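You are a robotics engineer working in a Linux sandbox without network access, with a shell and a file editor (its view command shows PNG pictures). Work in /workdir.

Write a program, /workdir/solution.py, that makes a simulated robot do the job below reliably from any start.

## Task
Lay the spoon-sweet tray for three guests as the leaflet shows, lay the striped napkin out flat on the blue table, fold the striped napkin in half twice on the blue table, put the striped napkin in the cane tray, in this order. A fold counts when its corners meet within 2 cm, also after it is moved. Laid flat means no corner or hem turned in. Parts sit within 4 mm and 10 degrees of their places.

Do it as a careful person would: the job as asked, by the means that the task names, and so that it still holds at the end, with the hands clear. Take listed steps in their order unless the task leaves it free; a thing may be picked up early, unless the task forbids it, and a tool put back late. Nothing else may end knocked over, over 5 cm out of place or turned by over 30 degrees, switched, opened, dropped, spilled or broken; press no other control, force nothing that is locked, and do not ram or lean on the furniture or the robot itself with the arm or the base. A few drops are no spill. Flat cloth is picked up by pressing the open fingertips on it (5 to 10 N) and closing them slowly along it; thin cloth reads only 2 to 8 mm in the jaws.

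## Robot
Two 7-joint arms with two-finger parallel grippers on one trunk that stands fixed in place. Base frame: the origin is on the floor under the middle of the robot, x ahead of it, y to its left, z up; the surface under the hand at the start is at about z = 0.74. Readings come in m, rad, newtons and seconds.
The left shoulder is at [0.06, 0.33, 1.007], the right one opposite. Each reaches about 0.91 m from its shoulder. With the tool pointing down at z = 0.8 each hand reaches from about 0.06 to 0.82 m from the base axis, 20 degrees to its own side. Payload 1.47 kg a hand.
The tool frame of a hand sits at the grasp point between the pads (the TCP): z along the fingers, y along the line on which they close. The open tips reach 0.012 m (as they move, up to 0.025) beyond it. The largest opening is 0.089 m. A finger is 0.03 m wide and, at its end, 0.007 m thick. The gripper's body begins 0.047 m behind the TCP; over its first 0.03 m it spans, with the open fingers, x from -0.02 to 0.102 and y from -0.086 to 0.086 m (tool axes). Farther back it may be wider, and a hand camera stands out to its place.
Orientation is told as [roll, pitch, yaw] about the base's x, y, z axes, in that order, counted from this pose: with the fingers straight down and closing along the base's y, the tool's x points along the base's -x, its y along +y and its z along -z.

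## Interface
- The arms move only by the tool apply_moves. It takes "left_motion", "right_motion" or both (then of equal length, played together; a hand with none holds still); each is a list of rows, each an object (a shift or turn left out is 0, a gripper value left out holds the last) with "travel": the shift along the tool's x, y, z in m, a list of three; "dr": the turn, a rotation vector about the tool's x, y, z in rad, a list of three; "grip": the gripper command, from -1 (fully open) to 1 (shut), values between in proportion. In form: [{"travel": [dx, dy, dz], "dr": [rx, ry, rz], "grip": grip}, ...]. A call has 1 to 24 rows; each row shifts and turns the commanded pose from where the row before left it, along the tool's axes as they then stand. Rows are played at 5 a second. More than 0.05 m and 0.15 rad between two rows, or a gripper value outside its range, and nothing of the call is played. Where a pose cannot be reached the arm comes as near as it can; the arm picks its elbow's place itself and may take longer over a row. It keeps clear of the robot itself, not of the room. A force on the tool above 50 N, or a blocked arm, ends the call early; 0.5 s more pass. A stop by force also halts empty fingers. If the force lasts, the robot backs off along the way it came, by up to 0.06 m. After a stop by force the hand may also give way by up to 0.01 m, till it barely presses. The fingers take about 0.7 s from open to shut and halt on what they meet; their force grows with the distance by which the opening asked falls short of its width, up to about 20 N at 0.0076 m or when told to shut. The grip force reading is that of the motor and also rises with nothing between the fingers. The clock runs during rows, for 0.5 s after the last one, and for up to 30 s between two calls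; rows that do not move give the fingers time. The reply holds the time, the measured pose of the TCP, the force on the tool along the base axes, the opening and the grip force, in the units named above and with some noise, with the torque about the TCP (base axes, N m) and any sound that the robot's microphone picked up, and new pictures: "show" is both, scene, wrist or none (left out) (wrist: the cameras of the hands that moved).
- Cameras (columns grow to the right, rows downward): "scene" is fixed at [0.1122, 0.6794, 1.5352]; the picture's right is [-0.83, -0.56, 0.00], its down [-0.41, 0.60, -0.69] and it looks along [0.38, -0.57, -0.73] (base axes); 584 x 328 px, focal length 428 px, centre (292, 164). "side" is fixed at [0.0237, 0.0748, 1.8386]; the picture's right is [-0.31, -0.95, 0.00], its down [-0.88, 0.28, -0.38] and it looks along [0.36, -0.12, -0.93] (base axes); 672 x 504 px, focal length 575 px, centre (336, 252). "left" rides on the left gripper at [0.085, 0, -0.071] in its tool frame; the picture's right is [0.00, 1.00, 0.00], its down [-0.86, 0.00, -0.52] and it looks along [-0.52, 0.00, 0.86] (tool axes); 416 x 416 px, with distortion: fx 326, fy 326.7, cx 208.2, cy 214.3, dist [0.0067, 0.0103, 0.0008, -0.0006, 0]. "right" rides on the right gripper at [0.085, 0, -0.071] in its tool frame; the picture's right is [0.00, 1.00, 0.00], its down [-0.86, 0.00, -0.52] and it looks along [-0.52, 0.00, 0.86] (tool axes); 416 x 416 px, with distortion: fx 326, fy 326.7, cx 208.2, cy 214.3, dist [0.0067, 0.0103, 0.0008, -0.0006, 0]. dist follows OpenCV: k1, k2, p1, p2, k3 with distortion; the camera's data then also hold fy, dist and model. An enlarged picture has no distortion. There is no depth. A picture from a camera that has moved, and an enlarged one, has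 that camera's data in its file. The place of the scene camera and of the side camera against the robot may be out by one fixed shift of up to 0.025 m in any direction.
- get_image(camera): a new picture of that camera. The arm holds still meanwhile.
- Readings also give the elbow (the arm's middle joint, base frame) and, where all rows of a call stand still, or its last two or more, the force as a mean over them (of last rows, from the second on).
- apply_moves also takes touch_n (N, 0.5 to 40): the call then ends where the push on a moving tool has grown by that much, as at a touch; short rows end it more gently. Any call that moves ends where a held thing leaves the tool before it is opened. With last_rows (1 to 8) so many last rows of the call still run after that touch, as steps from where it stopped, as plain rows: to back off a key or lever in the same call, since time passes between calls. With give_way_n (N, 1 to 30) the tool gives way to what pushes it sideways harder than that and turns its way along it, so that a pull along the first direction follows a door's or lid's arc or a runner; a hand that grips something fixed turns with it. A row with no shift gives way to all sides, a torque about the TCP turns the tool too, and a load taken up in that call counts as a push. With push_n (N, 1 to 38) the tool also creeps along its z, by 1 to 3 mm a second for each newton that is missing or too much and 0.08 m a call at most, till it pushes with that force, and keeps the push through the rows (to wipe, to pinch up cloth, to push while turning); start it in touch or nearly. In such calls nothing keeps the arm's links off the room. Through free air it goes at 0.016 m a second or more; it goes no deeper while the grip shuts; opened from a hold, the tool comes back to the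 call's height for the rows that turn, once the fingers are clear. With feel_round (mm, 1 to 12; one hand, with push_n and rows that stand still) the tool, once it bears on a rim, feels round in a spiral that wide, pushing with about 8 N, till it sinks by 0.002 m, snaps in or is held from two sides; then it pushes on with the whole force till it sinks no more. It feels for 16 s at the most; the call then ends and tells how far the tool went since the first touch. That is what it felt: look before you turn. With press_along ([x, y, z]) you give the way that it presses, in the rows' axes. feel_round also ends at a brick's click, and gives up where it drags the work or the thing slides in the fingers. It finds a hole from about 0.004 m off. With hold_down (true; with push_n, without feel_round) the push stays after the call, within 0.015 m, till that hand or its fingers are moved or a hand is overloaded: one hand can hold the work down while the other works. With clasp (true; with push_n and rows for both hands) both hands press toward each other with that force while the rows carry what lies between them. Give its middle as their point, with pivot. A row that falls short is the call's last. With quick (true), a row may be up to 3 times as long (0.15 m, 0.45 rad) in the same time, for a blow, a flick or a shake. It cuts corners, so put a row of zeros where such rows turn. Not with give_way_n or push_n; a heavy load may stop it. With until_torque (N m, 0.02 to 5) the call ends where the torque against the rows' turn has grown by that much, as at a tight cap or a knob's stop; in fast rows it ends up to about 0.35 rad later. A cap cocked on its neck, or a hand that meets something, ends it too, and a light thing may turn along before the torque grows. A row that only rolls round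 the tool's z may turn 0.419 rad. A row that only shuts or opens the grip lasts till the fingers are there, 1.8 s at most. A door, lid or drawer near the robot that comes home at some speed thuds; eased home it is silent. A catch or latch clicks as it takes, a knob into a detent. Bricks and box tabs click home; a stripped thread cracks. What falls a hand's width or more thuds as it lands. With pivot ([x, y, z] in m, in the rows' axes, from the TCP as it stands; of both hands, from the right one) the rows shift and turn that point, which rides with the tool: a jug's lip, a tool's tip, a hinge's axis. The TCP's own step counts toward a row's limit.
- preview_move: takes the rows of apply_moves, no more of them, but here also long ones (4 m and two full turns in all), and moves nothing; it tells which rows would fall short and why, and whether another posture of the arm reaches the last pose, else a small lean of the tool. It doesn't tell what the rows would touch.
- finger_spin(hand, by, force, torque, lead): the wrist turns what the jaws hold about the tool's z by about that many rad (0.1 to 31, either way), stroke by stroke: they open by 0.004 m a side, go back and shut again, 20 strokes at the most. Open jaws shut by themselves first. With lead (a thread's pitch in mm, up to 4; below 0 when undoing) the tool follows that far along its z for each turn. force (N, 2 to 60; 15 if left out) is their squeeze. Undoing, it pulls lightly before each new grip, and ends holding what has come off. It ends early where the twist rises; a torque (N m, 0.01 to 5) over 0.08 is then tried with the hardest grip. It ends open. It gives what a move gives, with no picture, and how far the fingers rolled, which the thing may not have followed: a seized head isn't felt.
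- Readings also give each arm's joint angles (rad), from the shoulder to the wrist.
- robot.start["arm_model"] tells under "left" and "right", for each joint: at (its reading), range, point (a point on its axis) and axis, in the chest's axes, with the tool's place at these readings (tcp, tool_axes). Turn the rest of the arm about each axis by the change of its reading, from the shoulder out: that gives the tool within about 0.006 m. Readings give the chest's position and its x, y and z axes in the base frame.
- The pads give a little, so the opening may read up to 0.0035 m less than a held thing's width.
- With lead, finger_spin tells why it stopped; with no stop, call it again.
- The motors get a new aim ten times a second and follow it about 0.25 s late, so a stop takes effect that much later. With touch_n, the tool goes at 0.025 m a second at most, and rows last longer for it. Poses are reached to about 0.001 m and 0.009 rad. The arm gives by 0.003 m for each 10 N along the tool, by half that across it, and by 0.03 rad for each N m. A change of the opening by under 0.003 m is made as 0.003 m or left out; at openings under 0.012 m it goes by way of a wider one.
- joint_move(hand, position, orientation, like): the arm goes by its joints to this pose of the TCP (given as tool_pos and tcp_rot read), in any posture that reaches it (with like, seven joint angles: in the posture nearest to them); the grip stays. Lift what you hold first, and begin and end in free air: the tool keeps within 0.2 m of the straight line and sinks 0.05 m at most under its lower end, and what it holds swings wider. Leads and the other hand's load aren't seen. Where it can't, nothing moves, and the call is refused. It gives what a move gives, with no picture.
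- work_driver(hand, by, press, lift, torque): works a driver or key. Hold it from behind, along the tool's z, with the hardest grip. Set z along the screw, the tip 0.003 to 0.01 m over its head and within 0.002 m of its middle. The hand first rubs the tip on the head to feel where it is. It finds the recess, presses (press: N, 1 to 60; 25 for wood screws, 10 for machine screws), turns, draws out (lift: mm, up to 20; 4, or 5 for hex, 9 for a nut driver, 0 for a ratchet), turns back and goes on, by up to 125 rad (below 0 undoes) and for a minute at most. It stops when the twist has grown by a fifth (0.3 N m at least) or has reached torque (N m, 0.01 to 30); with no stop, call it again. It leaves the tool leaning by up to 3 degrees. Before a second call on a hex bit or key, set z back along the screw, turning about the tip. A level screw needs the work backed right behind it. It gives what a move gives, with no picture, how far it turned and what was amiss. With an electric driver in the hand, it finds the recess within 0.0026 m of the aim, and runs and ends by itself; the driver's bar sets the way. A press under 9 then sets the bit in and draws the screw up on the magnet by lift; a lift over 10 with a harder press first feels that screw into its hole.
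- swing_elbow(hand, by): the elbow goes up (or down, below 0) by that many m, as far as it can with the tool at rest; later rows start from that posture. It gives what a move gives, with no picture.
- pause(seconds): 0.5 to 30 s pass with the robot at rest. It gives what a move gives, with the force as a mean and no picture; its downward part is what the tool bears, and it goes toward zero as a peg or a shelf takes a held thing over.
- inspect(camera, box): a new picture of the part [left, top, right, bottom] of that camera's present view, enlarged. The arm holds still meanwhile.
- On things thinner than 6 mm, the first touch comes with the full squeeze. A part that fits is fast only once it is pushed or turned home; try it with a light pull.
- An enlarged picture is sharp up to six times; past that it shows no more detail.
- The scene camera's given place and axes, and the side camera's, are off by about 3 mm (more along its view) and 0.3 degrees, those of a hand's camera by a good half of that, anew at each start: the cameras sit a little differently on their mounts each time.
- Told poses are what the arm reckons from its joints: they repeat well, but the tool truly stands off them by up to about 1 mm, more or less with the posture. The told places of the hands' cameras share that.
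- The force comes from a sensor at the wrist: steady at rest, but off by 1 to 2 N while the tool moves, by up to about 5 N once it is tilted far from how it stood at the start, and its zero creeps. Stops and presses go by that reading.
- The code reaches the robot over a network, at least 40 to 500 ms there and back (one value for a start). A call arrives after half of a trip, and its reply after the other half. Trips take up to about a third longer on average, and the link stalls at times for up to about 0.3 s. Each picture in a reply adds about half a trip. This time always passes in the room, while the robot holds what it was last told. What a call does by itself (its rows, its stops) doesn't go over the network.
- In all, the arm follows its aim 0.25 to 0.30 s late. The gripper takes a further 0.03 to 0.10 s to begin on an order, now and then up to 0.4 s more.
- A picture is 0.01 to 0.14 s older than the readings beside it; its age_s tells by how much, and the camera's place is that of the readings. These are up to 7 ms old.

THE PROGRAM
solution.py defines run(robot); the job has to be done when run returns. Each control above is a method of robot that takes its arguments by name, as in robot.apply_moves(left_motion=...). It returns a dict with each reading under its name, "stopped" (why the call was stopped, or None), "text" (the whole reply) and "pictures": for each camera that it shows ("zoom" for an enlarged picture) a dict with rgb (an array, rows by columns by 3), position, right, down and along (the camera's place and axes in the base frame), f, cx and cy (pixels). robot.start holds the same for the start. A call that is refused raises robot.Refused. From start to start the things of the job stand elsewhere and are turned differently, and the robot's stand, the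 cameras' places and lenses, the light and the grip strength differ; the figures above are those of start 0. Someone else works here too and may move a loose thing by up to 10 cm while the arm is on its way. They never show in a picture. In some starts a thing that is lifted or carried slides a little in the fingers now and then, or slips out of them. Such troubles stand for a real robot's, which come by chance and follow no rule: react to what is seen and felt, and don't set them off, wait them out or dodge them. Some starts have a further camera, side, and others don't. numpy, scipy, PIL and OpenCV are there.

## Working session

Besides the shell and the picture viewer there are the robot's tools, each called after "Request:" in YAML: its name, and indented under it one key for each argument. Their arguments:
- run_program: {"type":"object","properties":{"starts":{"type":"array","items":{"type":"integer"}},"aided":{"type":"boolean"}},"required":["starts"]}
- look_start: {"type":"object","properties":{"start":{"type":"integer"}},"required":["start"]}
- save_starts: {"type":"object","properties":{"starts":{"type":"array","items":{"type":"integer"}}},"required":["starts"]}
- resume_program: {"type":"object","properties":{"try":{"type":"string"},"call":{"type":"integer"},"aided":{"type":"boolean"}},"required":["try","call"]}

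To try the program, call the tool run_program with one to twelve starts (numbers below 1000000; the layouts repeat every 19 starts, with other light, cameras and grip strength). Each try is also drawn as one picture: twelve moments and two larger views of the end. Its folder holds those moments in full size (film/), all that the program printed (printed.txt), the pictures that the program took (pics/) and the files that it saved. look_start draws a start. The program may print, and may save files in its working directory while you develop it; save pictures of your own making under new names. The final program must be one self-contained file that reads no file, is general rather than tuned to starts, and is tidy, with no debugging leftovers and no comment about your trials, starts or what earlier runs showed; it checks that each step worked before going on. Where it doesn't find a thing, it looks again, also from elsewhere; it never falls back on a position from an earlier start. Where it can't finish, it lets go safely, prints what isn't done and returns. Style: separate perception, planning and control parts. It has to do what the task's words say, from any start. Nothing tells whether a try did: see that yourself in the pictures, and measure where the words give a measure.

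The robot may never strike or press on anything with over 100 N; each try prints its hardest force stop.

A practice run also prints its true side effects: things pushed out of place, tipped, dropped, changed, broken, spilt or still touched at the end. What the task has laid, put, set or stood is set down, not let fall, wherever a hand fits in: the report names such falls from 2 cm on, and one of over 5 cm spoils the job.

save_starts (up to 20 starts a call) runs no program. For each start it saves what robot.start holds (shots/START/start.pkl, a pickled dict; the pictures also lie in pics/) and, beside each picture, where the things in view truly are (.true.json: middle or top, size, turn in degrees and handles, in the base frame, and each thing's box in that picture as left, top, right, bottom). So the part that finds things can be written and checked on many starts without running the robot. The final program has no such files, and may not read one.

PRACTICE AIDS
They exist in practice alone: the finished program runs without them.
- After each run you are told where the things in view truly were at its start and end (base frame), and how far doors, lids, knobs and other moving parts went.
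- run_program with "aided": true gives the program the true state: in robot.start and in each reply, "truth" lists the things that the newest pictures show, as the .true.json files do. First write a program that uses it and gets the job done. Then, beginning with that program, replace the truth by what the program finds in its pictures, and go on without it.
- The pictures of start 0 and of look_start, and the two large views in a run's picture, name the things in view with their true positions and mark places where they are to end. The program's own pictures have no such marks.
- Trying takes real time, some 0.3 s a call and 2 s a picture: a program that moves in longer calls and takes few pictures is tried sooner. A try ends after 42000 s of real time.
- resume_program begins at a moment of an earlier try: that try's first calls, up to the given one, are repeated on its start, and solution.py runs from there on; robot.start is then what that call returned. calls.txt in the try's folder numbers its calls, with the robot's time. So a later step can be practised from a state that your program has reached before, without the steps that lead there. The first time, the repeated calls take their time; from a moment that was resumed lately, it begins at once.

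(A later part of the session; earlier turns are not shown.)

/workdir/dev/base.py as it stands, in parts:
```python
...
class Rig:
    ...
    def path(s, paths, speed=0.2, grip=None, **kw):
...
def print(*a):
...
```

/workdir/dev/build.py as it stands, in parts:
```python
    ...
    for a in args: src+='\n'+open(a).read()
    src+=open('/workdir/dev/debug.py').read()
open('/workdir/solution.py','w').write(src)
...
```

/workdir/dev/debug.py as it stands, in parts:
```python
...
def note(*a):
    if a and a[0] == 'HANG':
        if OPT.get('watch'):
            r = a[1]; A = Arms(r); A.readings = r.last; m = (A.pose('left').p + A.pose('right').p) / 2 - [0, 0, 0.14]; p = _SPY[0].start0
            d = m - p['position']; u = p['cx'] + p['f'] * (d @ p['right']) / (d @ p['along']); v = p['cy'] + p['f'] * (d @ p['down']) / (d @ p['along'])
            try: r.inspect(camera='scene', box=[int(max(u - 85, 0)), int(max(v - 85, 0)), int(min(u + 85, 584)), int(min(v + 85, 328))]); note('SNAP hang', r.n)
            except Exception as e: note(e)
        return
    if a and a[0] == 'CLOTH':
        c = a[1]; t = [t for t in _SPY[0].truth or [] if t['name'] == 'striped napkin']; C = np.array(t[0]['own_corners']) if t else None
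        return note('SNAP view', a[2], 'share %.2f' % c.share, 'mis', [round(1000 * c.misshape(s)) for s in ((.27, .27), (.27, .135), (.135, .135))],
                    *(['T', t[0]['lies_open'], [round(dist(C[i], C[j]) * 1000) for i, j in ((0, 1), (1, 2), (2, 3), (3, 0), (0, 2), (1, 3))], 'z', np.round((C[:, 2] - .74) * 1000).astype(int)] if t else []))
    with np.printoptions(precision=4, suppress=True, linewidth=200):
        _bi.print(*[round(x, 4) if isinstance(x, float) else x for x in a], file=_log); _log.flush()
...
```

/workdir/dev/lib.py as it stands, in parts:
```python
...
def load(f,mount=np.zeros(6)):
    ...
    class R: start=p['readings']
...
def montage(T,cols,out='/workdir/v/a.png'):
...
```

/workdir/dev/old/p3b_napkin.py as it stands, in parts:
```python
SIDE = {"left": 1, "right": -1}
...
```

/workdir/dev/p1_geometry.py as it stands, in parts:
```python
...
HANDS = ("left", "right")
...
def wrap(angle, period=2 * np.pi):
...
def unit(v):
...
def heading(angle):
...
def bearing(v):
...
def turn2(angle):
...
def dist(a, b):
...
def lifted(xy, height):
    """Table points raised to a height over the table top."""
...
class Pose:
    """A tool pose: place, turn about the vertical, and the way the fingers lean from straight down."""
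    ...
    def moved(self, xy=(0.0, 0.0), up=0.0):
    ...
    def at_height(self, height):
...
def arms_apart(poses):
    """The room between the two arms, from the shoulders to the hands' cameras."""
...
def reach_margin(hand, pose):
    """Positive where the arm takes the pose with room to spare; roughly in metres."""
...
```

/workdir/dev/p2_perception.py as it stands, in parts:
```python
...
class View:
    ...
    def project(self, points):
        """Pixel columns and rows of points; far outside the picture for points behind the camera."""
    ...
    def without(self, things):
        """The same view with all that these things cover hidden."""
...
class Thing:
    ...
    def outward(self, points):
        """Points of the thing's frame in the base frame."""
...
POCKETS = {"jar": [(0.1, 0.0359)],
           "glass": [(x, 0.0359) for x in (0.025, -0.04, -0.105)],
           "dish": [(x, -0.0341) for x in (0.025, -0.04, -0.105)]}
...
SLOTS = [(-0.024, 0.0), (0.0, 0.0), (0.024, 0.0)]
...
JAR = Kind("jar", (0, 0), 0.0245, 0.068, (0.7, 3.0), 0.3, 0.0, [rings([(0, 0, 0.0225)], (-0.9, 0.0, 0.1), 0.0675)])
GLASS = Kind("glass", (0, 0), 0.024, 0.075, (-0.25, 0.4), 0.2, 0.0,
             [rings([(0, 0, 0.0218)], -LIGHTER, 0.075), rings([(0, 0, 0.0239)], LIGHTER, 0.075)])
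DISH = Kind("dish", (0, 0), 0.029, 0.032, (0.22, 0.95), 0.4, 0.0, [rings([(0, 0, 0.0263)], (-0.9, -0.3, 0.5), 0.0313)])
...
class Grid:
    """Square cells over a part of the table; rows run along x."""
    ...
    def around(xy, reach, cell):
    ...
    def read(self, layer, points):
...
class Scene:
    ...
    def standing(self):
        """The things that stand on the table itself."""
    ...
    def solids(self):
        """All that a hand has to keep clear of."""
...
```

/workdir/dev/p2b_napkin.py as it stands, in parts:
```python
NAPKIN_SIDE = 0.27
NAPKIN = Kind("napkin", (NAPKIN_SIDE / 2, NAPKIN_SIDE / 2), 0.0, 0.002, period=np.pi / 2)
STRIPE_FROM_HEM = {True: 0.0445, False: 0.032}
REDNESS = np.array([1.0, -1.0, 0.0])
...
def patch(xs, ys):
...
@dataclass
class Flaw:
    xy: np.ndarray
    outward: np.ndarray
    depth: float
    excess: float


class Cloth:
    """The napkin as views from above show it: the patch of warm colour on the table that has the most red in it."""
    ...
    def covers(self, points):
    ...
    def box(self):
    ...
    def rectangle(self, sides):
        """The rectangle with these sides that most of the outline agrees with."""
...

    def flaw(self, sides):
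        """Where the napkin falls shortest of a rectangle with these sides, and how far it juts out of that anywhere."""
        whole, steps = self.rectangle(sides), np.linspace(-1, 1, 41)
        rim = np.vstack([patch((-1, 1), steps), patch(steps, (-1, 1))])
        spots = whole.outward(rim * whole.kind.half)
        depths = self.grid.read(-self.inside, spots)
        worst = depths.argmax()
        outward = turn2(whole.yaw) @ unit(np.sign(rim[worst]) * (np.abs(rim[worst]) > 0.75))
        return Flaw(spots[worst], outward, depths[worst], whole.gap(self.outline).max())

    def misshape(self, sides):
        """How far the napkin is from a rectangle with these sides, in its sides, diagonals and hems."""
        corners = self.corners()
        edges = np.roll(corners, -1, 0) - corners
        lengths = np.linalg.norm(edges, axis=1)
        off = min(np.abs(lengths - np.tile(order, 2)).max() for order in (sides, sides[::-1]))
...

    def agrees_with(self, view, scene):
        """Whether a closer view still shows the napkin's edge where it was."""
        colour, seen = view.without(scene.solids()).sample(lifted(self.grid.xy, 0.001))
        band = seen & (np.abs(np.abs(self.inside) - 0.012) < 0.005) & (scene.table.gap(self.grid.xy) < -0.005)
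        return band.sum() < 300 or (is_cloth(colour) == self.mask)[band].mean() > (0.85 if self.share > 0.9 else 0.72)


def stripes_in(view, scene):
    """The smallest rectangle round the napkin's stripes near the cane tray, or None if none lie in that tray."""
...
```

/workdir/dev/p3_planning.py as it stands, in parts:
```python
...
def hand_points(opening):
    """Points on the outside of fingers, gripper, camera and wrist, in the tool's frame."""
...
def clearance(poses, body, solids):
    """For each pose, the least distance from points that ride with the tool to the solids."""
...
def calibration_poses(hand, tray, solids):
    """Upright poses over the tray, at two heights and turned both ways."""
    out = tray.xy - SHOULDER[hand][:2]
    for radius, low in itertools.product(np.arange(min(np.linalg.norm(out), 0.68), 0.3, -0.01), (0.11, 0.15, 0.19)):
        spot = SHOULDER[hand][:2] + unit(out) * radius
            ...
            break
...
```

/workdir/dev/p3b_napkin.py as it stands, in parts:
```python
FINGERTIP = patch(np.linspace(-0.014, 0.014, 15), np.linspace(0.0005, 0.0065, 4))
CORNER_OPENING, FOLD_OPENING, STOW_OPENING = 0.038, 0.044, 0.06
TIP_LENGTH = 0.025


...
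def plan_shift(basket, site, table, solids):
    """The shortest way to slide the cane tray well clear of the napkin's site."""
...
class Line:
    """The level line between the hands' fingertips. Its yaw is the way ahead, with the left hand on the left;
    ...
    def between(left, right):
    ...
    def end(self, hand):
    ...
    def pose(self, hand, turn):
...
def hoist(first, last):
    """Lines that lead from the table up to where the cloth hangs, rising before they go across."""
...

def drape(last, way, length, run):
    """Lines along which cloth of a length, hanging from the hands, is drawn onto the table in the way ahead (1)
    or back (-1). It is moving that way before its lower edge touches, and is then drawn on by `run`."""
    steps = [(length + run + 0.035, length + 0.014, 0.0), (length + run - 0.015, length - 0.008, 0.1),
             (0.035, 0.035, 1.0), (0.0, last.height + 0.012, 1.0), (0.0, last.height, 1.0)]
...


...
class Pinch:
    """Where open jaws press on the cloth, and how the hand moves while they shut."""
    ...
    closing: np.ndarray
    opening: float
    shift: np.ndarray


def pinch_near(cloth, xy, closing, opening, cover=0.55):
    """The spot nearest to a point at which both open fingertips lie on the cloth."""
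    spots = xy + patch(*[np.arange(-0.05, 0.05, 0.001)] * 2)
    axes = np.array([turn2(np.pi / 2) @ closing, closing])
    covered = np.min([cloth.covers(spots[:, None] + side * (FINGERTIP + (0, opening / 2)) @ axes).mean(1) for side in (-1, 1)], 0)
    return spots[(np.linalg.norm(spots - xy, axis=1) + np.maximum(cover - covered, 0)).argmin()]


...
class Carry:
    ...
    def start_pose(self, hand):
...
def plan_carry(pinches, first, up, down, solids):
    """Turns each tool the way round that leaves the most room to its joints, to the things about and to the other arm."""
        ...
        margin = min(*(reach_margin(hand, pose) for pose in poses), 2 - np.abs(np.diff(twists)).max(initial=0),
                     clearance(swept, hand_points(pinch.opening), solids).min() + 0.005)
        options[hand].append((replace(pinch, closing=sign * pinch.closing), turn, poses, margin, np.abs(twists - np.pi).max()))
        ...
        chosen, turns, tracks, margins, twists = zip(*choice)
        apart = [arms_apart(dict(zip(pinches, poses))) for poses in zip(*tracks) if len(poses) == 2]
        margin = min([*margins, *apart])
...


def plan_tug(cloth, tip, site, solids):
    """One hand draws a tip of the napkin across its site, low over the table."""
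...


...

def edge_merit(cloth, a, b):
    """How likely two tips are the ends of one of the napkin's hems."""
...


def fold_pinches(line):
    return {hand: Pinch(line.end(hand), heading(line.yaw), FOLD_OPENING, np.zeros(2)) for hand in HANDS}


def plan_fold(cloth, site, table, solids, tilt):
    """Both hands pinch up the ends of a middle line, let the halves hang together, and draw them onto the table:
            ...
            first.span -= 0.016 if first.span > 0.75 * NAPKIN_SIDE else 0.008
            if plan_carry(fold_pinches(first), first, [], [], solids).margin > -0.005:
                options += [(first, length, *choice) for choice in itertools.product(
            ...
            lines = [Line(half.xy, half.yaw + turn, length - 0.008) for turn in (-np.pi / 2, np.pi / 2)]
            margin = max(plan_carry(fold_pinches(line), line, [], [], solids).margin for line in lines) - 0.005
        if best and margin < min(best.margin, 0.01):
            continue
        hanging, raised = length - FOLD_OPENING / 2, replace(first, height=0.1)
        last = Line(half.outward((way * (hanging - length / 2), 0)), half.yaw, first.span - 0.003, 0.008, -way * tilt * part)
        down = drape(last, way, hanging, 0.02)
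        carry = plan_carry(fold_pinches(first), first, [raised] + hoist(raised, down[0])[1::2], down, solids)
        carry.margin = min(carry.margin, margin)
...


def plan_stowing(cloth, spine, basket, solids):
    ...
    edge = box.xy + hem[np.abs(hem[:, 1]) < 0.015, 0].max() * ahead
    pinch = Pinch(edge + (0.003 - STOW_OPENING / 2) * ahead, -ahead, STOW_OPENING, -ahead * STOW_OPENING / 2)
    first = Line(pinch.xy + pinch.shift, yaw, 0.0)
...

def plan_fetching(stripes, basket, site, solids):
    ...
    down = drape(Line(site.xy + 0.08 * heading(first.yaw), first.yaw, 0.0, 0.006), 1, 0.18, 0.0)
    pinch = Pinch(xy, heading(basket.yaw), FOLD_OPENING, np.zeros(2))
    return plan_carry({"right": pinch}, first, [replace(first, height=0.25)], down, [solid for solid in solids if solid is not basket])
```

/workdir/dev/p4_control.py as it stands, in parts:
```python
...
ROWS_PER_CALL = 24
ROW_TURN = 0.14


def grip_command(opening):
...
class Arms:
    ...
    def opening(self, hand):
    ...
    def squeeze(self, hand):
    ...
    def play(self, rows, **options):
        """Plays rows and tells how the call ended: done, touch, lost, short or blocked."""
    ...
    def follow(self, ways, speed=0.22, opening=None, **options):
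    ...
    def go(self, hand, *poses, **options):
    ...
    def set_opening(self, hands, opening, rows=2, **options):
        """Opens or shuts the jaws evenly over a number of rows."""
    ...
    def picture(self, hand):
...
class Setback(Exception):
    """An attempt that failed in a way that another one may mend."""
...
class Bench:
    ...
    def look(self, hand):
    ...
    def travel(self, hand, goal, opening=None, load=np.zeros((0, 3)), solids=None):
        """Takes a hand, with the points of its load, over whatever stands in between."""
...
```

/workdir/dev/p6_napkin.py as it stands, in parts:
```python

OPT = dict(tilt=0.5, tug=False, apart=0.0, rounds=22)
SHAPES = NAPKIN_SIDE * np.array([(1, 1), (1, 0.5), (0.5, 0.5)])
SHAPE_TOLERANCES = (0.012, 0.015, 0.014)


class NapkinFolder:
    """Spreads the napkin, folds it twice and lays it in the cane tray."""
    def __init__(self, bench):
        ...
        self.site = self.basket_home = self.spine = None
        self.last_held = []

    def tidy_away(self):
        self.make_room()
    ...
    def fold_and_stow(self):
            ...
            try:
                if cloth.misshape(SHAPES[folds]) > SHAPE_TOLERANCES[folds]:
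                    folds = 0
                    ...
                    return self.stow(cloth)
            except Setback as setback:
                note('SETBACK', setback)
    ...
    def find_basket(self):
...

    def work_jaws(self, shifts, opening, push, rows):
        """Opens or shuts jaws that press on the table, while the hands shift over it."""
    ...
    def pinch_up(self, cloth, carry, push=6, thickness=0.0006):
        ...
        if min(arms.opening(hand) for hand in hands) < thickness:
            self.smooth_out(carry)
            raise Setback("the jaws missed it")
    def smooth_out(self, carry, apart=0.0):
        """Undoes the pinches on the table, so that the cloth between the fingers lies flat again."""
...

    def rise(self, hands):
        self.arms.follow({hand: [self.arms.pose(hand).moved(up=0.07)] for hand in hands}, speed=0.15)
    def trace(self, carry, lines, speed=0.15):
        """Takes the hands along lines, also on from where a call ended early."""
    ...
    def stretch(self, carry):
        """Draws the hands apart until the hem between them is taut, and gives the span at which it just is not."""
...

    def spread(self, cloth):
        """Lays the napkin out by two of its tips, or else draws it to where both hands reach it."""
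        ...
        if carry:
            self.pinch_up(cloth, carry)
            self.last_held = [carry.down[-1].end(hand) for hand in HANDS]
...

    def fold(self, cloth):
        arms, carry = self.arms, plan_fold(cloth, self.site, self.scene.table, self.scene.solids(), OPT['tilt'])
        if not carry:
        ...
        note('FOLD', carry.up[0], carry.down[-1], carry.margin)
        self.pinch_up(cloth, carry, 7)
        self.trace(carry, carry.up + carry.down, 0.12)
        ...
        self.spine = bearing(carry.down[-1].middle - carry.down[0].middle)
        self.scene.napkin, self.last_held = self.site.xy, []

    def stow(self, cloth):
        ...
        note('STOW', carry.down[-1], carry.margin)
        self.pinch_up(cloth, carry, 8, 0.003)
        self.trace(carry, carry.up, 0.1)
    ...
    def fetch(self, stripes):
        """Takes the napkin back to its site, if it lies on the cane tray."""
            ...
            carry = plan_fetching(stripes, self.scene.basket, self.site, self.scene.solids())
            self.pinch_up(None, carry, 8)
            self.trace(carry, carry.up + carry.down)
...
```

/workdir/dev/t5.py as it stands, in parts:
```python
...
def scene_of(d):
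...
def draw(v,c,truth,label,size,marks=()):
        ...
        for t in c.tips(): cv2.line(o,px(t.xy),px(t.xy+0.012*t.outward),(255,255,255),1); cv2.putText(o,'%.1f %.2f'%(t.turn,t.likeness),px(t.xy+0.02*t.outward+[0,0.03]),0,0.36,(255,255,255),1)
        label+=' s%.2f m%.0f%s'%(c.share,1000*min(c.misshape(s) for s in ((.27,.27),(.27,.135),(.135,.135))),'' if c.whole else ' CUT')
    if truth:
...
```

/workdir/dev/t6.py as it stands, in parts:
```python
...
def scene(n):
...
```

View /workdir/v/a.png

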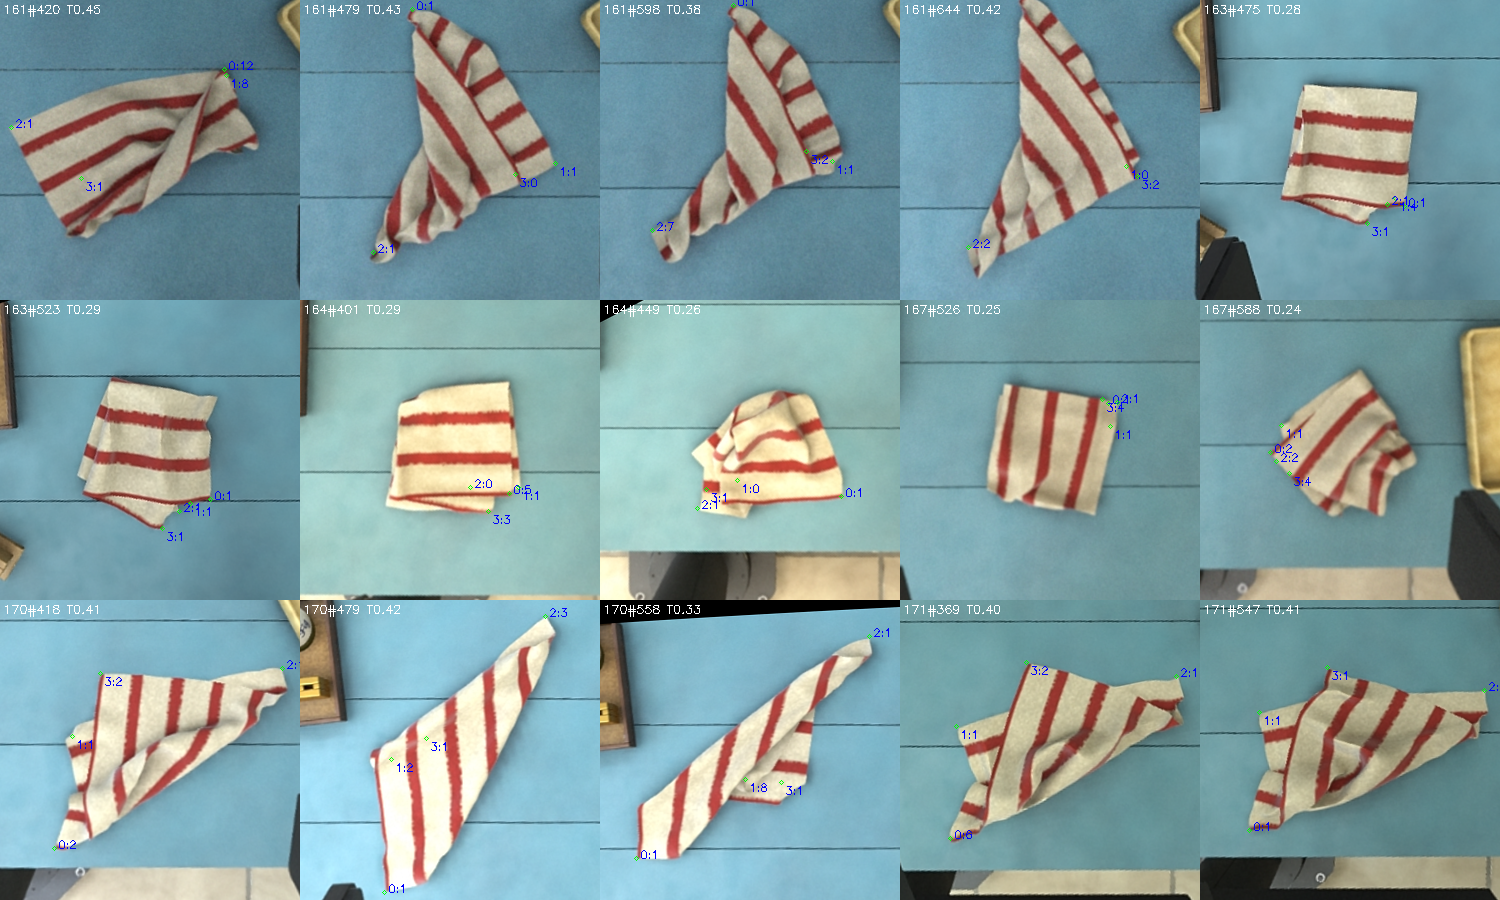

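```bash
cd /workdir; python3 - <<'E'
import re
def sub(f,a,b,n=1):
    s=open(f).read(); assert s.count(a)>=1,(f,a); open(f,'w').write(s.replace(a,b) if n==0 else s.replace(a,b,n))
def cut(f,a,b,new):
    s=open(f).read(); i=s.index(a); j=s.index(b,i); open(f,'w').write(s[:i]+new+s[j:])
f='dev/p2b_napkin.py'
sub(f,'''STRIPE_FROM_HEM =''','''SHAPES = NAPKIN_SIDE * np.array([(1, 1), (1, 0.5), (0.5, 0.5)])
DEEPEST_FLAWS = (0.008, 0.011, 0.009)
STRIPE_FROM_HEM =''')
sub(f,'''class Flaw:
    xy: np.ndarray
    outward: np.ndarray
    depth: float
    excess: float
''','''class Flaw:
    """A place on the napkin's proper outline, and how far inside of it the cloth ends."""
    xy: np.ndarray
    outward: np.ndarray
    depth: float
''')
cut(f,'    def flaw(self','    def agrees_with','''    def flaw(self, sides):
        """Where the napkin falls shortest of a rectangle with these sides."""
        whole, steps = self.rectangle(sides), np.linspace(-1, 1, 41)
        rim = np.vstack([patch((-1, 1), steps), patch(steps, (-1, 1))])
        spots = whole.outward(rim * whole.kind.half)
        depths = self.grid.read(-self.inside, spots)
        worst = depths.argmax()
        return Flaw(spots[worst], turn2(whole.yaw) @ unit(np.sign(rim[worst]) * (np.abs(rim[worst]) > 0.9)), depths[worst])

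    def lies_folded(self, folds):
        """Whether the outline is that of the napkin folded so many times, with no corner or hem turned in."""
        over = 2 * np.sort(self.box().kind.half) - np.sort(SHAPES[folds])
        return -0.008 < over.min() and over.max() < 0.013 and self.flaw(SHAPES[folds]).depth < DEEPEST_FLAWS[folds]

''')
f='dev/p3b_napkin.py'
sub(f,'''CORNER_OPENING, FOLD_OPENING, STOW_OPENING = 0.038, 0.044, 0.06
TIP_LENGTH = 0.025
''','''STOW_OPENING = 0.06
TIP_LENGTH = 0.025


@dataclass
class Style:
    """A way to pinch: a light push well inside the edge takes the top layer alone, a firm one takes all.
    `cover` is the share of each fingertip that lies on the cloth; `turn` turns the jaws from across a hem to along it."""
    opening: float
    push: float
    cover: float = 1.0
    inset: float = 0.0
    turn: float = 0.0


PLAIN = Style(0.038, 6, 0.55)
OTHER_STYLES = [Style(0.038, 3, inset=0.004), Style(0.038, 4, 0.5, turn=np.pi / 2), Style(0.05, 10, inset=0.012),
                Style(0.044, 3, inset=0.025)]
FOLD_STYLES = [Style(0.044, 7), Style(0.05, 20)]
''')
sub(f,'''    steps = [(length + run + 0.035, length + 0.014, 0.0), (length + run - 0.015, length - 0.008, 0.1),''',
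'''    steps = [(length + run - 0.015 + glide, length + 0.014, 0.0), (length + run - 0.015, length - 0.008, 0.1),''')
sub(f,'def drape(last, way, length, run):','def drape(last, way, length, run, glide=0.05):')
sub(f,'''    opening: float
    shift: np.ndarray


def pinch_near(cloth, xy, closing, opening, cover=0.55):
    """The spot nearest to a point at which both open fingertips lie on the cloth."""
    spots = xy + patch(*[np.arange(-0.05, 0.05, 0.001)] * 2)
    axes = np.array([turn2(np.pi / 2) @ closing, closing])
    covered = np.min([cloth.covers(spots[:, None] + side * (FINGERTIP + (0, opening / 2)) @ axes).mean(1) for side in (-1, 1)], 0)
    return spots[(np.linalg.norm(spots - xy, axis=1) + np.maximum(cover - covered, 0)).argmin()]
''','''    style: Style
    shift: np.ndarray = (0.0, 0.0)


def pinch_near(cloth, xy, closing, style):
    """The spot nearest to a point at which both open fingertips lie on the cloth."""
    spots = xy + patch(*[np.arange(-0.07, 0.07, 0.0015)] * 2)
    axes = np.array([turn2(np.pi / 2) @ closing, closing])
    tips = [spots[:, None] + side * (FINGERTIP + (0, style.opening / 2)) @ axes for side in (-1, 1)]
    covered = np.min([(cloth.grid.read(cloth.inside, tip) > style.inset).mean(1) for tip in tips], 0)
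    return spots[(np.linalg.norm(spots - xy, axis=1) + np.maximum(style.cover - covered, 0)).argmin()]
''')
sub(f,'hand_points(pinch.opening)','hand_points(pinch.style.opening)')
sub(f,'apart = [arms_apart(dict(zip(pinches, poses))) for','apart = [arms_apart(dict(zip(pinches, poses))) - 0.004 for')
cut(f,'def plan_tug(','def edge_merit','''def plan_tug(cloth, tip, style, hanging, site, solids):
    """One hand draws a tip of the napkin across its site: low over the table, or with a length of it hanging."""
    across = turn2(np.pi / 2) @ tip.outward
    pinch, carries = Pinch(pinch_near(cloth, tip.xy, across, replace(style, cover=style.cover ** 2)), across, style), []
    first = Line(pinch.xy, bearing(tip.outward), 0.0)
    for swing, radius in itertools.product((1.1, 1.4, 0.7, 1.8, 0.0, -0.7, -1.4, -1.8, 2.4, -2.4), (0.14, 0.1)):
        last = Line(site.xy + radius * heading(first.yaw + swing), first.yaw + (1 if hanging else 0.6) * swing, 0.0, 0.006)
        down = drape(last, 1, hanging, 0.0) if hanging else [replace(last, height=0.025), last]
        up = hoist(first, down[0]) if hanging else [replace(first, height=0.025)]
        carries.append(plan_carry({"right": pinch}, first, up, down, solids))
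        if carries[-1].margin > 0.008:
            break
    return max(carries, key=lambda carry: carry.margin)


def plan_spreading(cloth, left, right, style, site, solids):
    """Both hands take two tips, let the napkin hang from them, and draw it onto its site."""
    chord, pinches, carries = Line.between(left.xy, right.xy), {}, []
    way = -np.sign((cloth.centre - chord.middle) @ heading(chord.yaw))
    for hand, tip in zip(HANDS, (left, right)):
        inward = -way * heading(chord.yaw + way * SIDE[hand] * style.turn)
        pinches[hand] = Pinch(pinch_near(cloth, tip.xy, inward, style), inward, style, inward * style.opening / 2)
    first = Line.between(*(pinches[hand].xy + pinches[hand].shift for hand in HANDS))
    hanging = NAPKIN_SIDE - style.opening * np.cos(style.turn) - style.inset - 0.005
    for run, aside in ((0.04, 0.0), (0.02, 0.0), (0.0, 0.0), (0.0, 0.025)):
        last = Line(site.outward((way * (hanging - NAPKIN_SIDE / 2), aside)), first.yaw + wrap(site.yaw - first.yaw), first.span, 0.004)
        down = drape(last, way, hanging, run)
        widest = [replace(line, span=NAPKIN_SIDE + 0.006) for line in down]
        carries.append(plan_carry(pinches, first, hoist(first, down[0]), widest, solids))
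        if carries[-1].margin > 0.008:
            break
    return max(carries, key=lambda carry: carry.margin)


@dataclass
class Stroke:
    """Shut fingertips press on the cloth and shift it."""
    hand: str
    start: Pose
    shift: np.ndarray

    def poses(self):
        return [self.start.moved(part * self.shift) for part in (0.0, 0.5, 1.0)]


def plan_smoothing(cloth, flaw, site, solids):
    """One hand rests just inside a flaw while the other draws the napkin from under it by a far corner.
    The first hand makes room for that by a stroke the other way. Gives both strokes, or None."""
    corners = cloth.rectangle(SHAPES[0]).outward(patch((-1, 1), (-1, 1)) * (NAPKIN_SIDE / 2 - 0.03))
    rest, options = flaw.xy - 2 * flaw.depth * flaw.outward, []
    for corner in corners:
        corner = pinch_near(cloth, corner, flaw.outward, Style(0.0, 0, inset=0.008))
        way = unit(corner - rest)
        if -way @ flaw.outward < 0.65:
            continue
        pull = (2 * flaw.depth + 0.012) / (-way @ flaw.outward)
        lead = np.clip((cloth.centre - site.xy) @ way + pull / 2, 0, pull)
        for hands, rest_turn, draw_turn in itertools.product((HANDS, HANDS[::-1]), (-2, 2, -1, 1, -3, 3), range(0, 8, 2)):
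            resting = Stroke(hands[0], Pose(lifted(rest, TIP_LENGTH), bearing(flaw.outward) + rest_turn * np.pi / 4), -lead * way)
            drawing = Stroke(hands[1], Pose(lifted(corner - lead * way, TIP_LENGTH), bearing(way) + draw_turn * np.pi / 4), pull * way)
            margin = min(*(reach_margin(stroke.hand, pose) for stroke in (resting, drawing) for pose in stroke.poses()),
                         *(clearance(stroke.poses(), hand_points(0.0), solids).min() for stroke in (resting, drawing)),
                         *(arms_apart(dict(zip(hands, (pose, drawing.start)))) - 0.004 for pose in resting.poses()))
            if margin > 0:
                options.append((min(margin, 0.02) - 0.005 * (rest_turn % 2) - 0.03 * way @ flaw.outward, resting, drawing))
    return max(options, key=lambda option: option[0])[1:] if options else None


''')
cut(f,'def fold_pinches','def plan_fold','''def fold_pinches(line, style):
    return {hand: Pinch(line.end(hand), heading(line.yaw), style) for hand in HANDS}


''')
sub(f,'def plan_fold(cloth, site, table, solids, tilt):','def plan_fold(cloth, style, site, table, solids, tilt):')
sub(f,'fold_pinches(first)','fold_pinches(first, style)',0)
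sub(f,'fold_pinches(line),','fold_pinches(line, style),')
sub(f,'length - FOLD_OPENING / 2','length - style.opening / 2')
sub(f,'down = drape(last, way, hanging, 0.02)\n        carry = plan_carry(fold','down = drape(last, way, hanging, OPT["run"], OPT["glide"])\n        carry = plan_carry(fold')
sub(f,'-ahead, STOW_OPENING, -ahead * STOW_OPENING / 2)','-ahead, Style(STOW_OPENING, 8), -ahead * STOW_OPENING / 2)')
sub(f,'Pinch(xy, heading(basket.yaw), FOLD_OPENING, np.zeros(2))','Pinch(xy, heading(basket.yaw), Style(0.05, 10))')

f='dev/p6_napkin.py'
cut(f,'OPT = dict','class NapkinFolder','''OPT = dict(tilt=0.5, rounds=22, run=0.02, glide=0.05, brake=2.5, draw=14, again=False)
import random


''')
sub(f,'''        self.last_held = []

    def tidy''','''        self.last_held, self.last_share, self.stalls, self.smoothings = [], None, 0, 0

    def tidy''')
cut(f,'                if cloth.misshape(SHAPES','            except Setback','''                if not cloth.lies_folded(folds):
                    folds = 0
                    self.flatten(cloth)
                elif folds < 2:
                    self.fold(cloth, FOLD_STYLES[folds])
                    folds += 1
                elif OPT['again']:
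                    folds = 0
                    self.stow(cloth)
                    note('ALL DONE')
                    self.fetch(stripes_in(self.find_basket(), self.scene))
                else:
                    return self.stow(cloth)
''')
cut(f,'    def work_jaws','    def rise(','''    def touch_down(self, hand):
        """Lowers the fingertips until they touch close over the table."""
        for _ in range(3):
            self.arms.go(hand, self.arms.pose(hand).at_height(0.015), speed=0.02, touch_n=2)
            if self.arms.pose(hand).height < TIP_LENGTH + 0.007:
                break

    def work_jaws(self, shifts, opening, push, rows):
        """Opens or shuts jaws that press on the table, while the hands shift over it."""
        arms = self.arms
        for hand in shifts:
            self.touch_down(hand)
        ramps = {hand: np.linspace(grip_command(arms.opening(hand)), grip_command(opening), rows + 1)[1:] for hand in shifts}
        steps = {hand: [*(shift @ arms.pose(hand).R[:2, :2] / rows).tolist(), 0.0] for hand, shift in shifts.items()}
        arms.play({hand: [STILL] * int(push / 5 + 1) + [{"grip": float(grip), "travel": steps[hand]} for grip in ramp]
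                   for hand, ramp in ramps.items()}, push_n=push)

    def come_over(self, cloth, poses, opening):
        """Brings the hands close over poses on the cloth, if it still lies as it was seen."""
        hands = sorted(poses, reverse=True)
        for hand in hands:
            self.bench.travel(hand, poses[hand].at_height(0.13 if reach_margin(hand, poses[hand]) > 0.02 else 0.075), opening)
        if cloth and not cloth.agrees_with(self.bench.look(hands[0]), self.scene):
            raise Setback("it was moved")
        self.arms.follow({hand: [poses[hand].at_height(0.042)] for hand in hands}, speed=0.12)

    def pinch_up(self, cloth, carry, thickness=0.0006):
        """Pinches the cloth where a carry begins."""
        arms, hands, style = self.arms, list(carry.pinches), next(iter(carry.pinches.values())).style
        self.come_over(cloth, {hand: carry.start_pose(hand) for hand in hands}, style.opening)
        self.work_jaws({hand: pinch.shift for hand, pinch in carry.pinches.items()}, 0.0, style.push, 8)
        for _ in range(3):
            unshut = [hand for hand in hands if arms.squeeze(hand) < 10]
            if unshut:
                arms.set_opening(unshut, 0.0, rows=3, push_n=style.push)
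        note('PINCH', *['%s%.1f' % (hand[0], 1000 * arms.opening(hand)) for hand in hands], carry.margin, style)
        if min(arms.opening(hand) for hand in hands) < thickness:
            self.undo_pinches(carry)
            raise Setback("the jaws missed it")

    def undo_pinches(self, carry):
        """Opens the jaws on the table, so that the cloth between the fingers lies flat again."""
        shifts = {hand: -turn2(self.arms.pose(hand).yaw - carry.start_pose(hand).yaw) @ pinch.shift
                  for hand, pinch in carry.pinches.items()}
        self.work_jaws(shifts, next(iter(carry.pinches.values())).style.opening, 3, 6)
        self.rise(shifts)

''')
sub(f,'self.smooth_out(carry)','self.undo_pinches(carry)',0)
cut(f,'    def spread(self','    def fold(self','''    def flatten(self, cloth):
        """Smooths a flaw out of a napkin that is nearly flat, and spreads any other."""
        flaw = cloth.flaw(SHAPES[0])
        if cloth.share > 0.88 and flaw.depth < 0.045 and self.smoothings < 5:
            strokes = plan_smoothing(cloth, flaw, self.site, self.scene.solids())
            if strokes:
                self.smoothings += 1
                note('SMOOTH', flaw, strokes)
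                return self.smooth(cloth, *strokes)
        self.spread(cloth)

    def stroke(self, hand, shift, push, **options):
        self.touch_down(hand)
        rows = self.arms.rows({hand: [self.arms.pose(hand).moved(shift)]}, 0.03)[hand]
        self.arms.play({hand: [STILL] * 3 + rows[:ROWS_PER_CALL - 3]}, push_n=push, **options)

    def smooth(self, cloth, resting, drawing):
        self.come_over(cloth, {stroke.hand: stroke.start for stroke in (resting, drawing)}, 0.0)
        if np.linalg.norm(resting.shift) > 0.005:
            self.stroke(resting.hand, resting.shift, 10)
            self.arms.go(resting.hand, self.arms.pose(resting.hand).moved(up=0.005))
        self.stroke(resting.hand, (0.0, 0.0), OPT['brake'], hold_down=True)
        self.stroke(drawing.hand, drawing.shift, OPT['draw'])
        self.rise(HANDS)

    def spread(self, cloth):
        """Lays the napkin out by two of its tips, or else by one. Where that brings no gain, the pinch is varied."""
        first, self.smoothings = self.last_share is None, 0
        self.stalls = 0 if first or cloth.share > min(self.last_share + 0.06, 0.85) else self.stalls + 1
        self.last_share = cloth.share
        style = random.choice(OTHER_STYLES + [PLAIN] * (self.stalls > 2)) if self.stalls else PLAIN
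        carry = None if first or (self.stalls > 1 and random.random() < 0.25) else self.choose_spreading(cloth, style)
        if carry:
            self.pinch_up(cloth, carry)
            self.last_held = [carry.down[-1].end(hand) for hand in HANDS]
            self.trace(carry, carry.up, 0.18)
            span = self.stretch(carry)
            self.trace(carry, [replace(line, span=span) for line in carry.down])
        else:
            tip = max(cloth.tips(), key=lambda tip: min(tip.turn, 1.0) + 2 * tip.likeness * (not first) - 8 * dist(tip.xy, (0.2, 0.0)))
            carry = plan_tug(cloth, tip, style, 0.3 if self.stalls > 1 or cloth.share < 0.3 else 0.0, self.site, self.scene.solids())
            note('TUG', tip, carry.down[0], carry.margin)
            self.pinch_up(cloth, carry)
            self.last_held = []
            self.trace(carry, carry.up + carry.down, 0.15)
        self.undo_pinches(carry)
        self.scene.napkin = self.site.xy

    def choose_spreading(self, cloth, style):
        """The carry by the likeliest hem that both hands reach, rather not the one that was held last."""
        def merit(pair):
            again = sum(any(dist(tip.xy, spot) < 0.07 for spot in self.last_held) for tip in pair)
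            return edge_merit(cloth, *pair) - 0.3 * again

        pairs = [pair for pair in itertools.permutations(cloth.tips(), 2) if merit(pair) > -0.5
                 and abs(wrap(Line.between(pair[0].xy, pair[1].xy).yaw - self.site.yaw)) < 2.1]
        for left, right in sorted(pairs, key=merit, reverse=True):
            carry = plan_spreading(cloth, left, right, style, self.site, self.scene.solids())
            note('EDGE', left, right, merit((left, right)), carry.margin)
            if carry.margin > -0.002:
                return carry

''')
sub(f,'''    def fold(self, cloth):
        arms, carry = self.arms, plan_fold(cloth, self.site''','''    def fold(self, cloth, style):
        arms, carry = self.arms, plan_fold(cloth, style, self.site''')
sub(f,'self.pinch_up(cloth, carry, 7)','self.pinch_up(cloth, carry)')
sub(f,'self.scene.napkin, self.last_held = self.site.xy, []','self.scene.napkin, self.last_held, self.last_share, self.smoothings = self.site.xy, [], 1.0, 0')
sub(f,'self.pinch_up(cloth, carry, 8, 0.003)','self.pinch_up(cloth, carry, 0.003)')
sub(f,'self.pinch_up(None, carry, 8)','self.pinch_up(None, carry)')
sub('dev/p4_control.py','ROW_TURN = 0.14\n','ROW_TURN = 0.14\nSTILL = {"travel": [0.0, 0.0, 0.0]}\n')
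sub('dev/p3_planning.py','np.arange(min(np.linalg.norm(out), 0.68), 0.3, -0.01)','np.arange(np.clip(np.linalg.norm(out), 0.31, 0.68), 0.3, -0.01)')
sub('dev/debug.py',"'mis', [round(1000 * c.misshape(s)) for s in ((.27, .27), (.27, .135), (.135, .135))],","'box', np.round(2000 * np.sort(c.box().kind.half)).astype(int), 'd', round(1000 * c.flaw(SHAPES[0 if c.share > .7 else 1 if c.share > .4 else 2]).depth),")
sub('dev/t5.py',"label+=' s%.2f m%.0f%s'%(c.share,1000*min(c.misshape(s) for s in ((.27,.27),(.27,.135),(.135,.135))),'' if c.whole else ' CUT')","label+=' s%.2f%s'%(c.share,'' if c.whole else ' CUT')")
E
cat dev/t8.py; grep -n "covers" dev/p*.py; grep -E "^(SITE|Trace|  File|[A-Za-z]*Error)" runs/031_start162/log.txt | tail -5;  grep -E "^survey" runs/031_start162/log.txt | tail -1 | cut -c1-300
```

```text
import sys; sys.path.insert(0,'/workdir/dev')
from t6 import *
for n in map(int,sys.argv[1:]) if sys.argv[1:] else range(19):
    S=scene(n); others=[t for t in S.solids() if t is not S.basket]; site=plan_site(S.table,others); sh=plan_shift(S.basket,site,S.table,others); S.basket.xy=S.basket.xy+sh
    c=Sq(site,(.135,.135)); T=c.tips(); out={}; t0=time.time()
    for l,r in itertools.permutations(T,2):
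        y=wrap(Line.between(l.xy,r.xy).yaw-site.yaw)
        if dist(l.xy,r.xy)<0.3 and abs(y)<2.1:
            m=site.inward((l.xy+r.xy)/2); k='far' if m[0]>.1 else 'near' if m[0]<-.1 else 'L' if m[1]>0 else 'R'; out[k]=max(out.get(k,-999),round(1000*plan_spreading(c,l,r,site,S.solids()).margin))
    t1=time.time(); f1=plan_fold(c,site,S.table,S.solids(),0.5); w=np.sign(f1.down[-1].tilt); c2=Sq(Thing(NAPKIN,f1.down[-1].middle+w*0.0455*heading(f1.down[-1].yaw),f1.down[-1].yaw),(.0675,.135)); f2=plan_fold(c2,site,S.table,S.solids(),0.5)
    w=np.sign(f2.down[-1].tilt); c3=Sq(Thing(NAPKIN,f2.down[-1].middle+w*0.0455*heading(f2.down[-1].yaw),f2.down[-1].yaw),(.0675,.0675)); st=plan_stowing(c3,f2.down[-1].yaw+np.pi*(w>0),S.basket,others)
    print(n,site.xy,'%.2f'%site.yaw,*['%s %d'%x for x in sorted(out.items())],'| f1 %.0f y%.1f>%.1f t%.1f'%(f1.margin*1000,wrap(f1.up[0].yaw-site.yaw),wrap(f1.down[-1].yaw-site.yaw),f1.down[-1].tilt),'f2 %.0f y%.1f>%.1f t%.1f'%(f2.margin*1000,wrap(f2.up[0].yaw-site.yaw),wrap(f2.down[-1].yaw-site.yaw),f2.down[-1].tilt),'stow %.0f'%(st.margin*1000),'%.1f %.1f'%(t1-t0,time.time()-t1),flush=True)
dev/p2_perception.py:51:        """Marks the part of the picture that a body with these corners covers."""
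dev/p2b_napkin.py:57:    def covers(self, points):
  File "solution.py", line 1526, in tidy_away
  File "solution.py", line 1555, in make_room
  File "solution.py", line 1302, in calibrate
  File "solution.py", line 837, in calibration_poses
UnboundLocalError: cannot access local variable 'poses' where it is not associated with a value
survey [('serving tray', array([0.4919, 0.1728]), np.float64(1.62), np.float64(0.76)), ('cane tray', array([ 0.3135, -0.4197]), np.float64(1.48), np.float64(0.83)), ('leaflet', array([0.7594, 0.112 ]), np.float64(0.04), np.float64(0.91)), ('fork block', array([0.3364, 0.1376]), np.float64(1.79), np.
```

```bash
cd /workdir; export OMP_NUM_THREADS=1; cat > dev/ed.py <<'E'
def sub(f,a,b,n=1):
    f='/workdir/dev/'+f; s=open(f).read(); assert s.count(a)>=1,(f,a); open(f,'w').write(s.replace(a,b) if n==0 else s.replace(a,b,n))
def cut(f,a,b,new):
    f='/workdir/dev/'+f; s=open(f).read(); i=s.index(a); j=s.index(b,i) if b else len(s); open(f,'w').write(s[:i]+new+s[j:])
E
cd dev; python3 - <<'E'
from ed import *
cut('p2b_napkin.py','    def covers','    def box','')
cut('p2b_napkin.py','        rim = np.vstack([patch((-1','    def lies_folded','''        spots = whole.outward(np.vstack([patch((-1, 1), steps), patch(steps, (-1, 1))]) * whole.kind.half)
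        worst = spots[self.grid.read(self.inside, spots).argmin()]
        ranges = np.linalg.norm(self.outline - worst, axis=1)
        return Flaw(worst, unit(worst - self.outline[ranges < 1.15 * ranges.min() + 1e-4].mean(0)), -self.grid.read(self.inside, worst))

''')
E
cat > t11.py <<'E'
# offline planning on SNAP views
import sys; sys.path.insert(0,'/workdir/dev')
from t5 import *
for d in sorted(glob.glob('/workdir/runs/'+sys.argv[1])):
    S=None
    for l in open(d+'/log.txt'):
        if l.startswith('SITE'): x=[float(a) for a in re.findall(r'-?\d+\.\d*',l)]; site=Thing(NAPKIN,np.array(x[:2]),x[2])
        if not l.startswith('SNAP view'): continue
        n=int(l.split()[2]); v=load(f'{d}/c{n:03d}.pkl'); t=[t for t in v.truth if t['name']=='striped napkin'][0]
        if not S:
            S=scene_of(d); S.loose=[]; S.seated=[(k,p) for k in (JAR,GLASS,DISH) for p in POCKETS[k.name]]; S.forks_in_block=[]; S.forks_in_rack=list(SLOTS)
            S.basket.xy=S.basket.xy+plan_shift(S.basket,site,S.table,[q for q in S.solids() if q is not S.basket])
        c=Cloth([v],Grid.around(t['centre'][:2],0.28,0.001),S)
        if not c.found: continue
        t0=time.time()
        if c.share>0.88:
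            f=c.flaw(SHAPES[0]); p=None if c.lies_folded(0) else plan_smoothing(c,f,site,S.solids())
            print(d[-3:],n,'flat' if c.lies_folded(0) else 'd%.0f'%(f.depth*1000),p and '%s lead %.0f pull %.0f'%(p[0].hand,1000*np.linalg.norm(p[0].shift),1000*np.linalg.norm(p[1].shift)),'%.1fs'%(time.time()-t0),end=' | ')
        elif n%4==0:
            class B: arms=None; scene=S
            F=NapkinFolder(B); F.site=site; import lib; lib.note=lambda *a:0
            tip=c.tips()[0]
            print(d[-3:],n,[(lambda q:q and round(q.margin*1000))(F.choose_spreading(c,s)) for s in [PLAIN]+OTHER_STYLES],[round(1000*plan_tug(c,tip,PLAIN,h,site,S.solids()).margin) for h in (0,0.3)],'%.1fs'%(time.time()-t0),end=' | ')
    print()
E
python3 t11.py '031_start16[034589]'
```

```text
160 382 d18 right lead 31 pull 58 0.5s | 160 401 flat None 0.0s | 160 416 [20, 20, 0, 23, 7] [24, 24] 1.8s | 160 467 d21 right lead 32 pull 55 0.5s | 160 486 d13 right lead 32 pull 44 0.5s | 160 504 d17 left lead 35 pull 54 0.5s | 160 526 d14 right lead 30 pull 45 0.5s | 160 543 d32 left lead 57 pull 93 0.5s | 
163 354 d24 right lead 19 pull 60 0.5s | 163 374 d14 left lead 13 pull 40 0.9s | 163 392 d20 right lead 30 pull 53 0.6s | 163 412 d13 left lead 16 pull 37 0.8s | 163 430 d23 right lead 34 pull 63 0.5s | 163 447 d5 right lead 11 pull 22 0.8s | 163 508 [5, None, None, None, None] [16, 16] 18.1s | 163 540 [0, None, None, None, None] [17, 17] 24.1s | 
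164 300 [21, 3, 17, 6, 3] [19, 19] 2.8s | 164 335 d13 left lead 16 pull 38 1.0s | 164 352 d11 left lead 21 pull 38 0.8s | 164 369 flat None 0.0s | 164 384 [20, 15, 21, -1, 0] [18, 18] 1.6s | 
165 620 d5 None 0.8s | 165 648 [20, -1, None, None, None] [-38, -38] 12.2s | 165 766 d23 left lead 48 pull 61 0.5s | 165 788 d18 left lead 33 pull 51 0.5s | 
168 500 [33, 17, 4, 10, 19] [22, 22] 2.0s | 168 535 d14 right lead 22 pull 40 0.7s | 168 553 d13 left lead 20 pull 45 0.7s | 168 570 d13 left lead 25 pull 47 0.9s | 168 587 d14 left lead 31 pull 55 0.8s | 168 604 d13 left lead 28 pull 50 0.8s | 168 624 d13 left lead 26 pull 45 0.6s | 168 641 d13 left lead 21 pull 42 0.7s | 168 658 d13 left lead 21 pull 44 0.7s | 168 675 d14 left lead 22 pull 51 0.8s | 168 692 d14 left lead 25 pull 41 0.8s | 168 709 d15 left lead 28 pull 54 0.8s | 
169 357 d49 None 0.4s | 169 431 d52 None 0.4s | 169 448 [5, 1, 1, None, None] [18, 18] 6.8s | 169 468 [3, 2, 1, None, None] [18, 18] 6.8s | 
```

```bash
cd /workdir/dev; export OMP_NUM_THREADS=1; python3 - <<'E'
from ed import *
sub('p2b_napkin.py','DEEPEST_FLAWS = (0.008, 0.011, 0.009)','DEEPEST_FLAWS, MOST_OVERSIZE = (0.008, 0.011, 0.009), (0.022, 0.013, 0.013)')
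sub('p2b_napkin.py','over.max() < 0.013 and','over.max() < MOST_OVERSIZE[folds] and')
E
cat > /tmp/a.py <<'E'
import sys; sys.path.insert(0,'/workdir/dev')
from t5 import *
T=[]
for s,n in ((169,431),(169,357),(167,496),(167,510)):
    d='/workdir/runs/031_start%d'%s; S=scene_of(d); v=load(f'{d}/c{n:03d}.pkl'); t=[t for t in v.truth if t['name']=='striped napkin'][0]
    S.loose=[]; S.seated=[(k,p) for k in (JAR,GLASS,DISH) for p in POCKETS[k.name]]; S.forks_in_block=[]; S.forks_in_rack=list(SLOTS); S.basket=None
    print(S.table.xy,S.table.kind.half,S.table.yaw,[(q.kind.name,q.xy) for q in S.standing()],[(q['name'],q.get('centre')) for q in v.truth if q['name'] in('fork block','serving tray')])
    im=v.picture['rgb'].copy(); w=v.without(S.solids()); im[w.clear==0]//=2
    c=Cloth([v],Grid.around(t['centre'][:2],0.28,0.001),S)
    for u in v.project(lifted(c.outline,0.001)).astype(int): cv2.circle(im,tuple(u.tolist()),0,(0,255,0))
    T.append(im)
montage(T,4)
E
python3 /tmp/a.py
```

```text
[0.552 0.   ] [0.7   0.376] 1.5707963267948966 [('serving tray', array([0.5075, 0.1559])), ('leaflet', array([0.7481, 0.092 ])), ('fork block', array([0.2524, 0.0357]))] [('serving tray', [0.545, 0.244, 0.761]), ('fork block', [0.251, 0.036, 0.757])]
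[0.552 0.   ] [0.7   0.376] 1.5707963267948966 [('serving tray', array([0.5075, 0.1559])), ('leaflet', array([0.7481, 0.092 ])), ('fork block', array([0.2524, 0.0357]))] [('serving tray', [0.545, 0.244, 0.761]), ('fork block', [0.251, 0.036, 0.757])]
[ 0.636 -0.046] [0.694 0.304] 1.5707963267948966 [('serving tray', array([0.6583, 0.0575])), ('leaflet', array([ 0.5814, -0.28  ])), ('fork block', array([0.4107, 0.0175]))] [('serving tray', [0.658, 0.056, 0.761])]
[ 0.636 -0.046] [0.694 0.304] 1.5707963267948966 [('serving tray', array([0.6583, 0.0575])), ('leaflet', array([ 0.5814, -0.28  ])), ('fork block', array([0.4107, 0.0175]))] [('serving tray', [0.658, 0.056, 0.761])]
```

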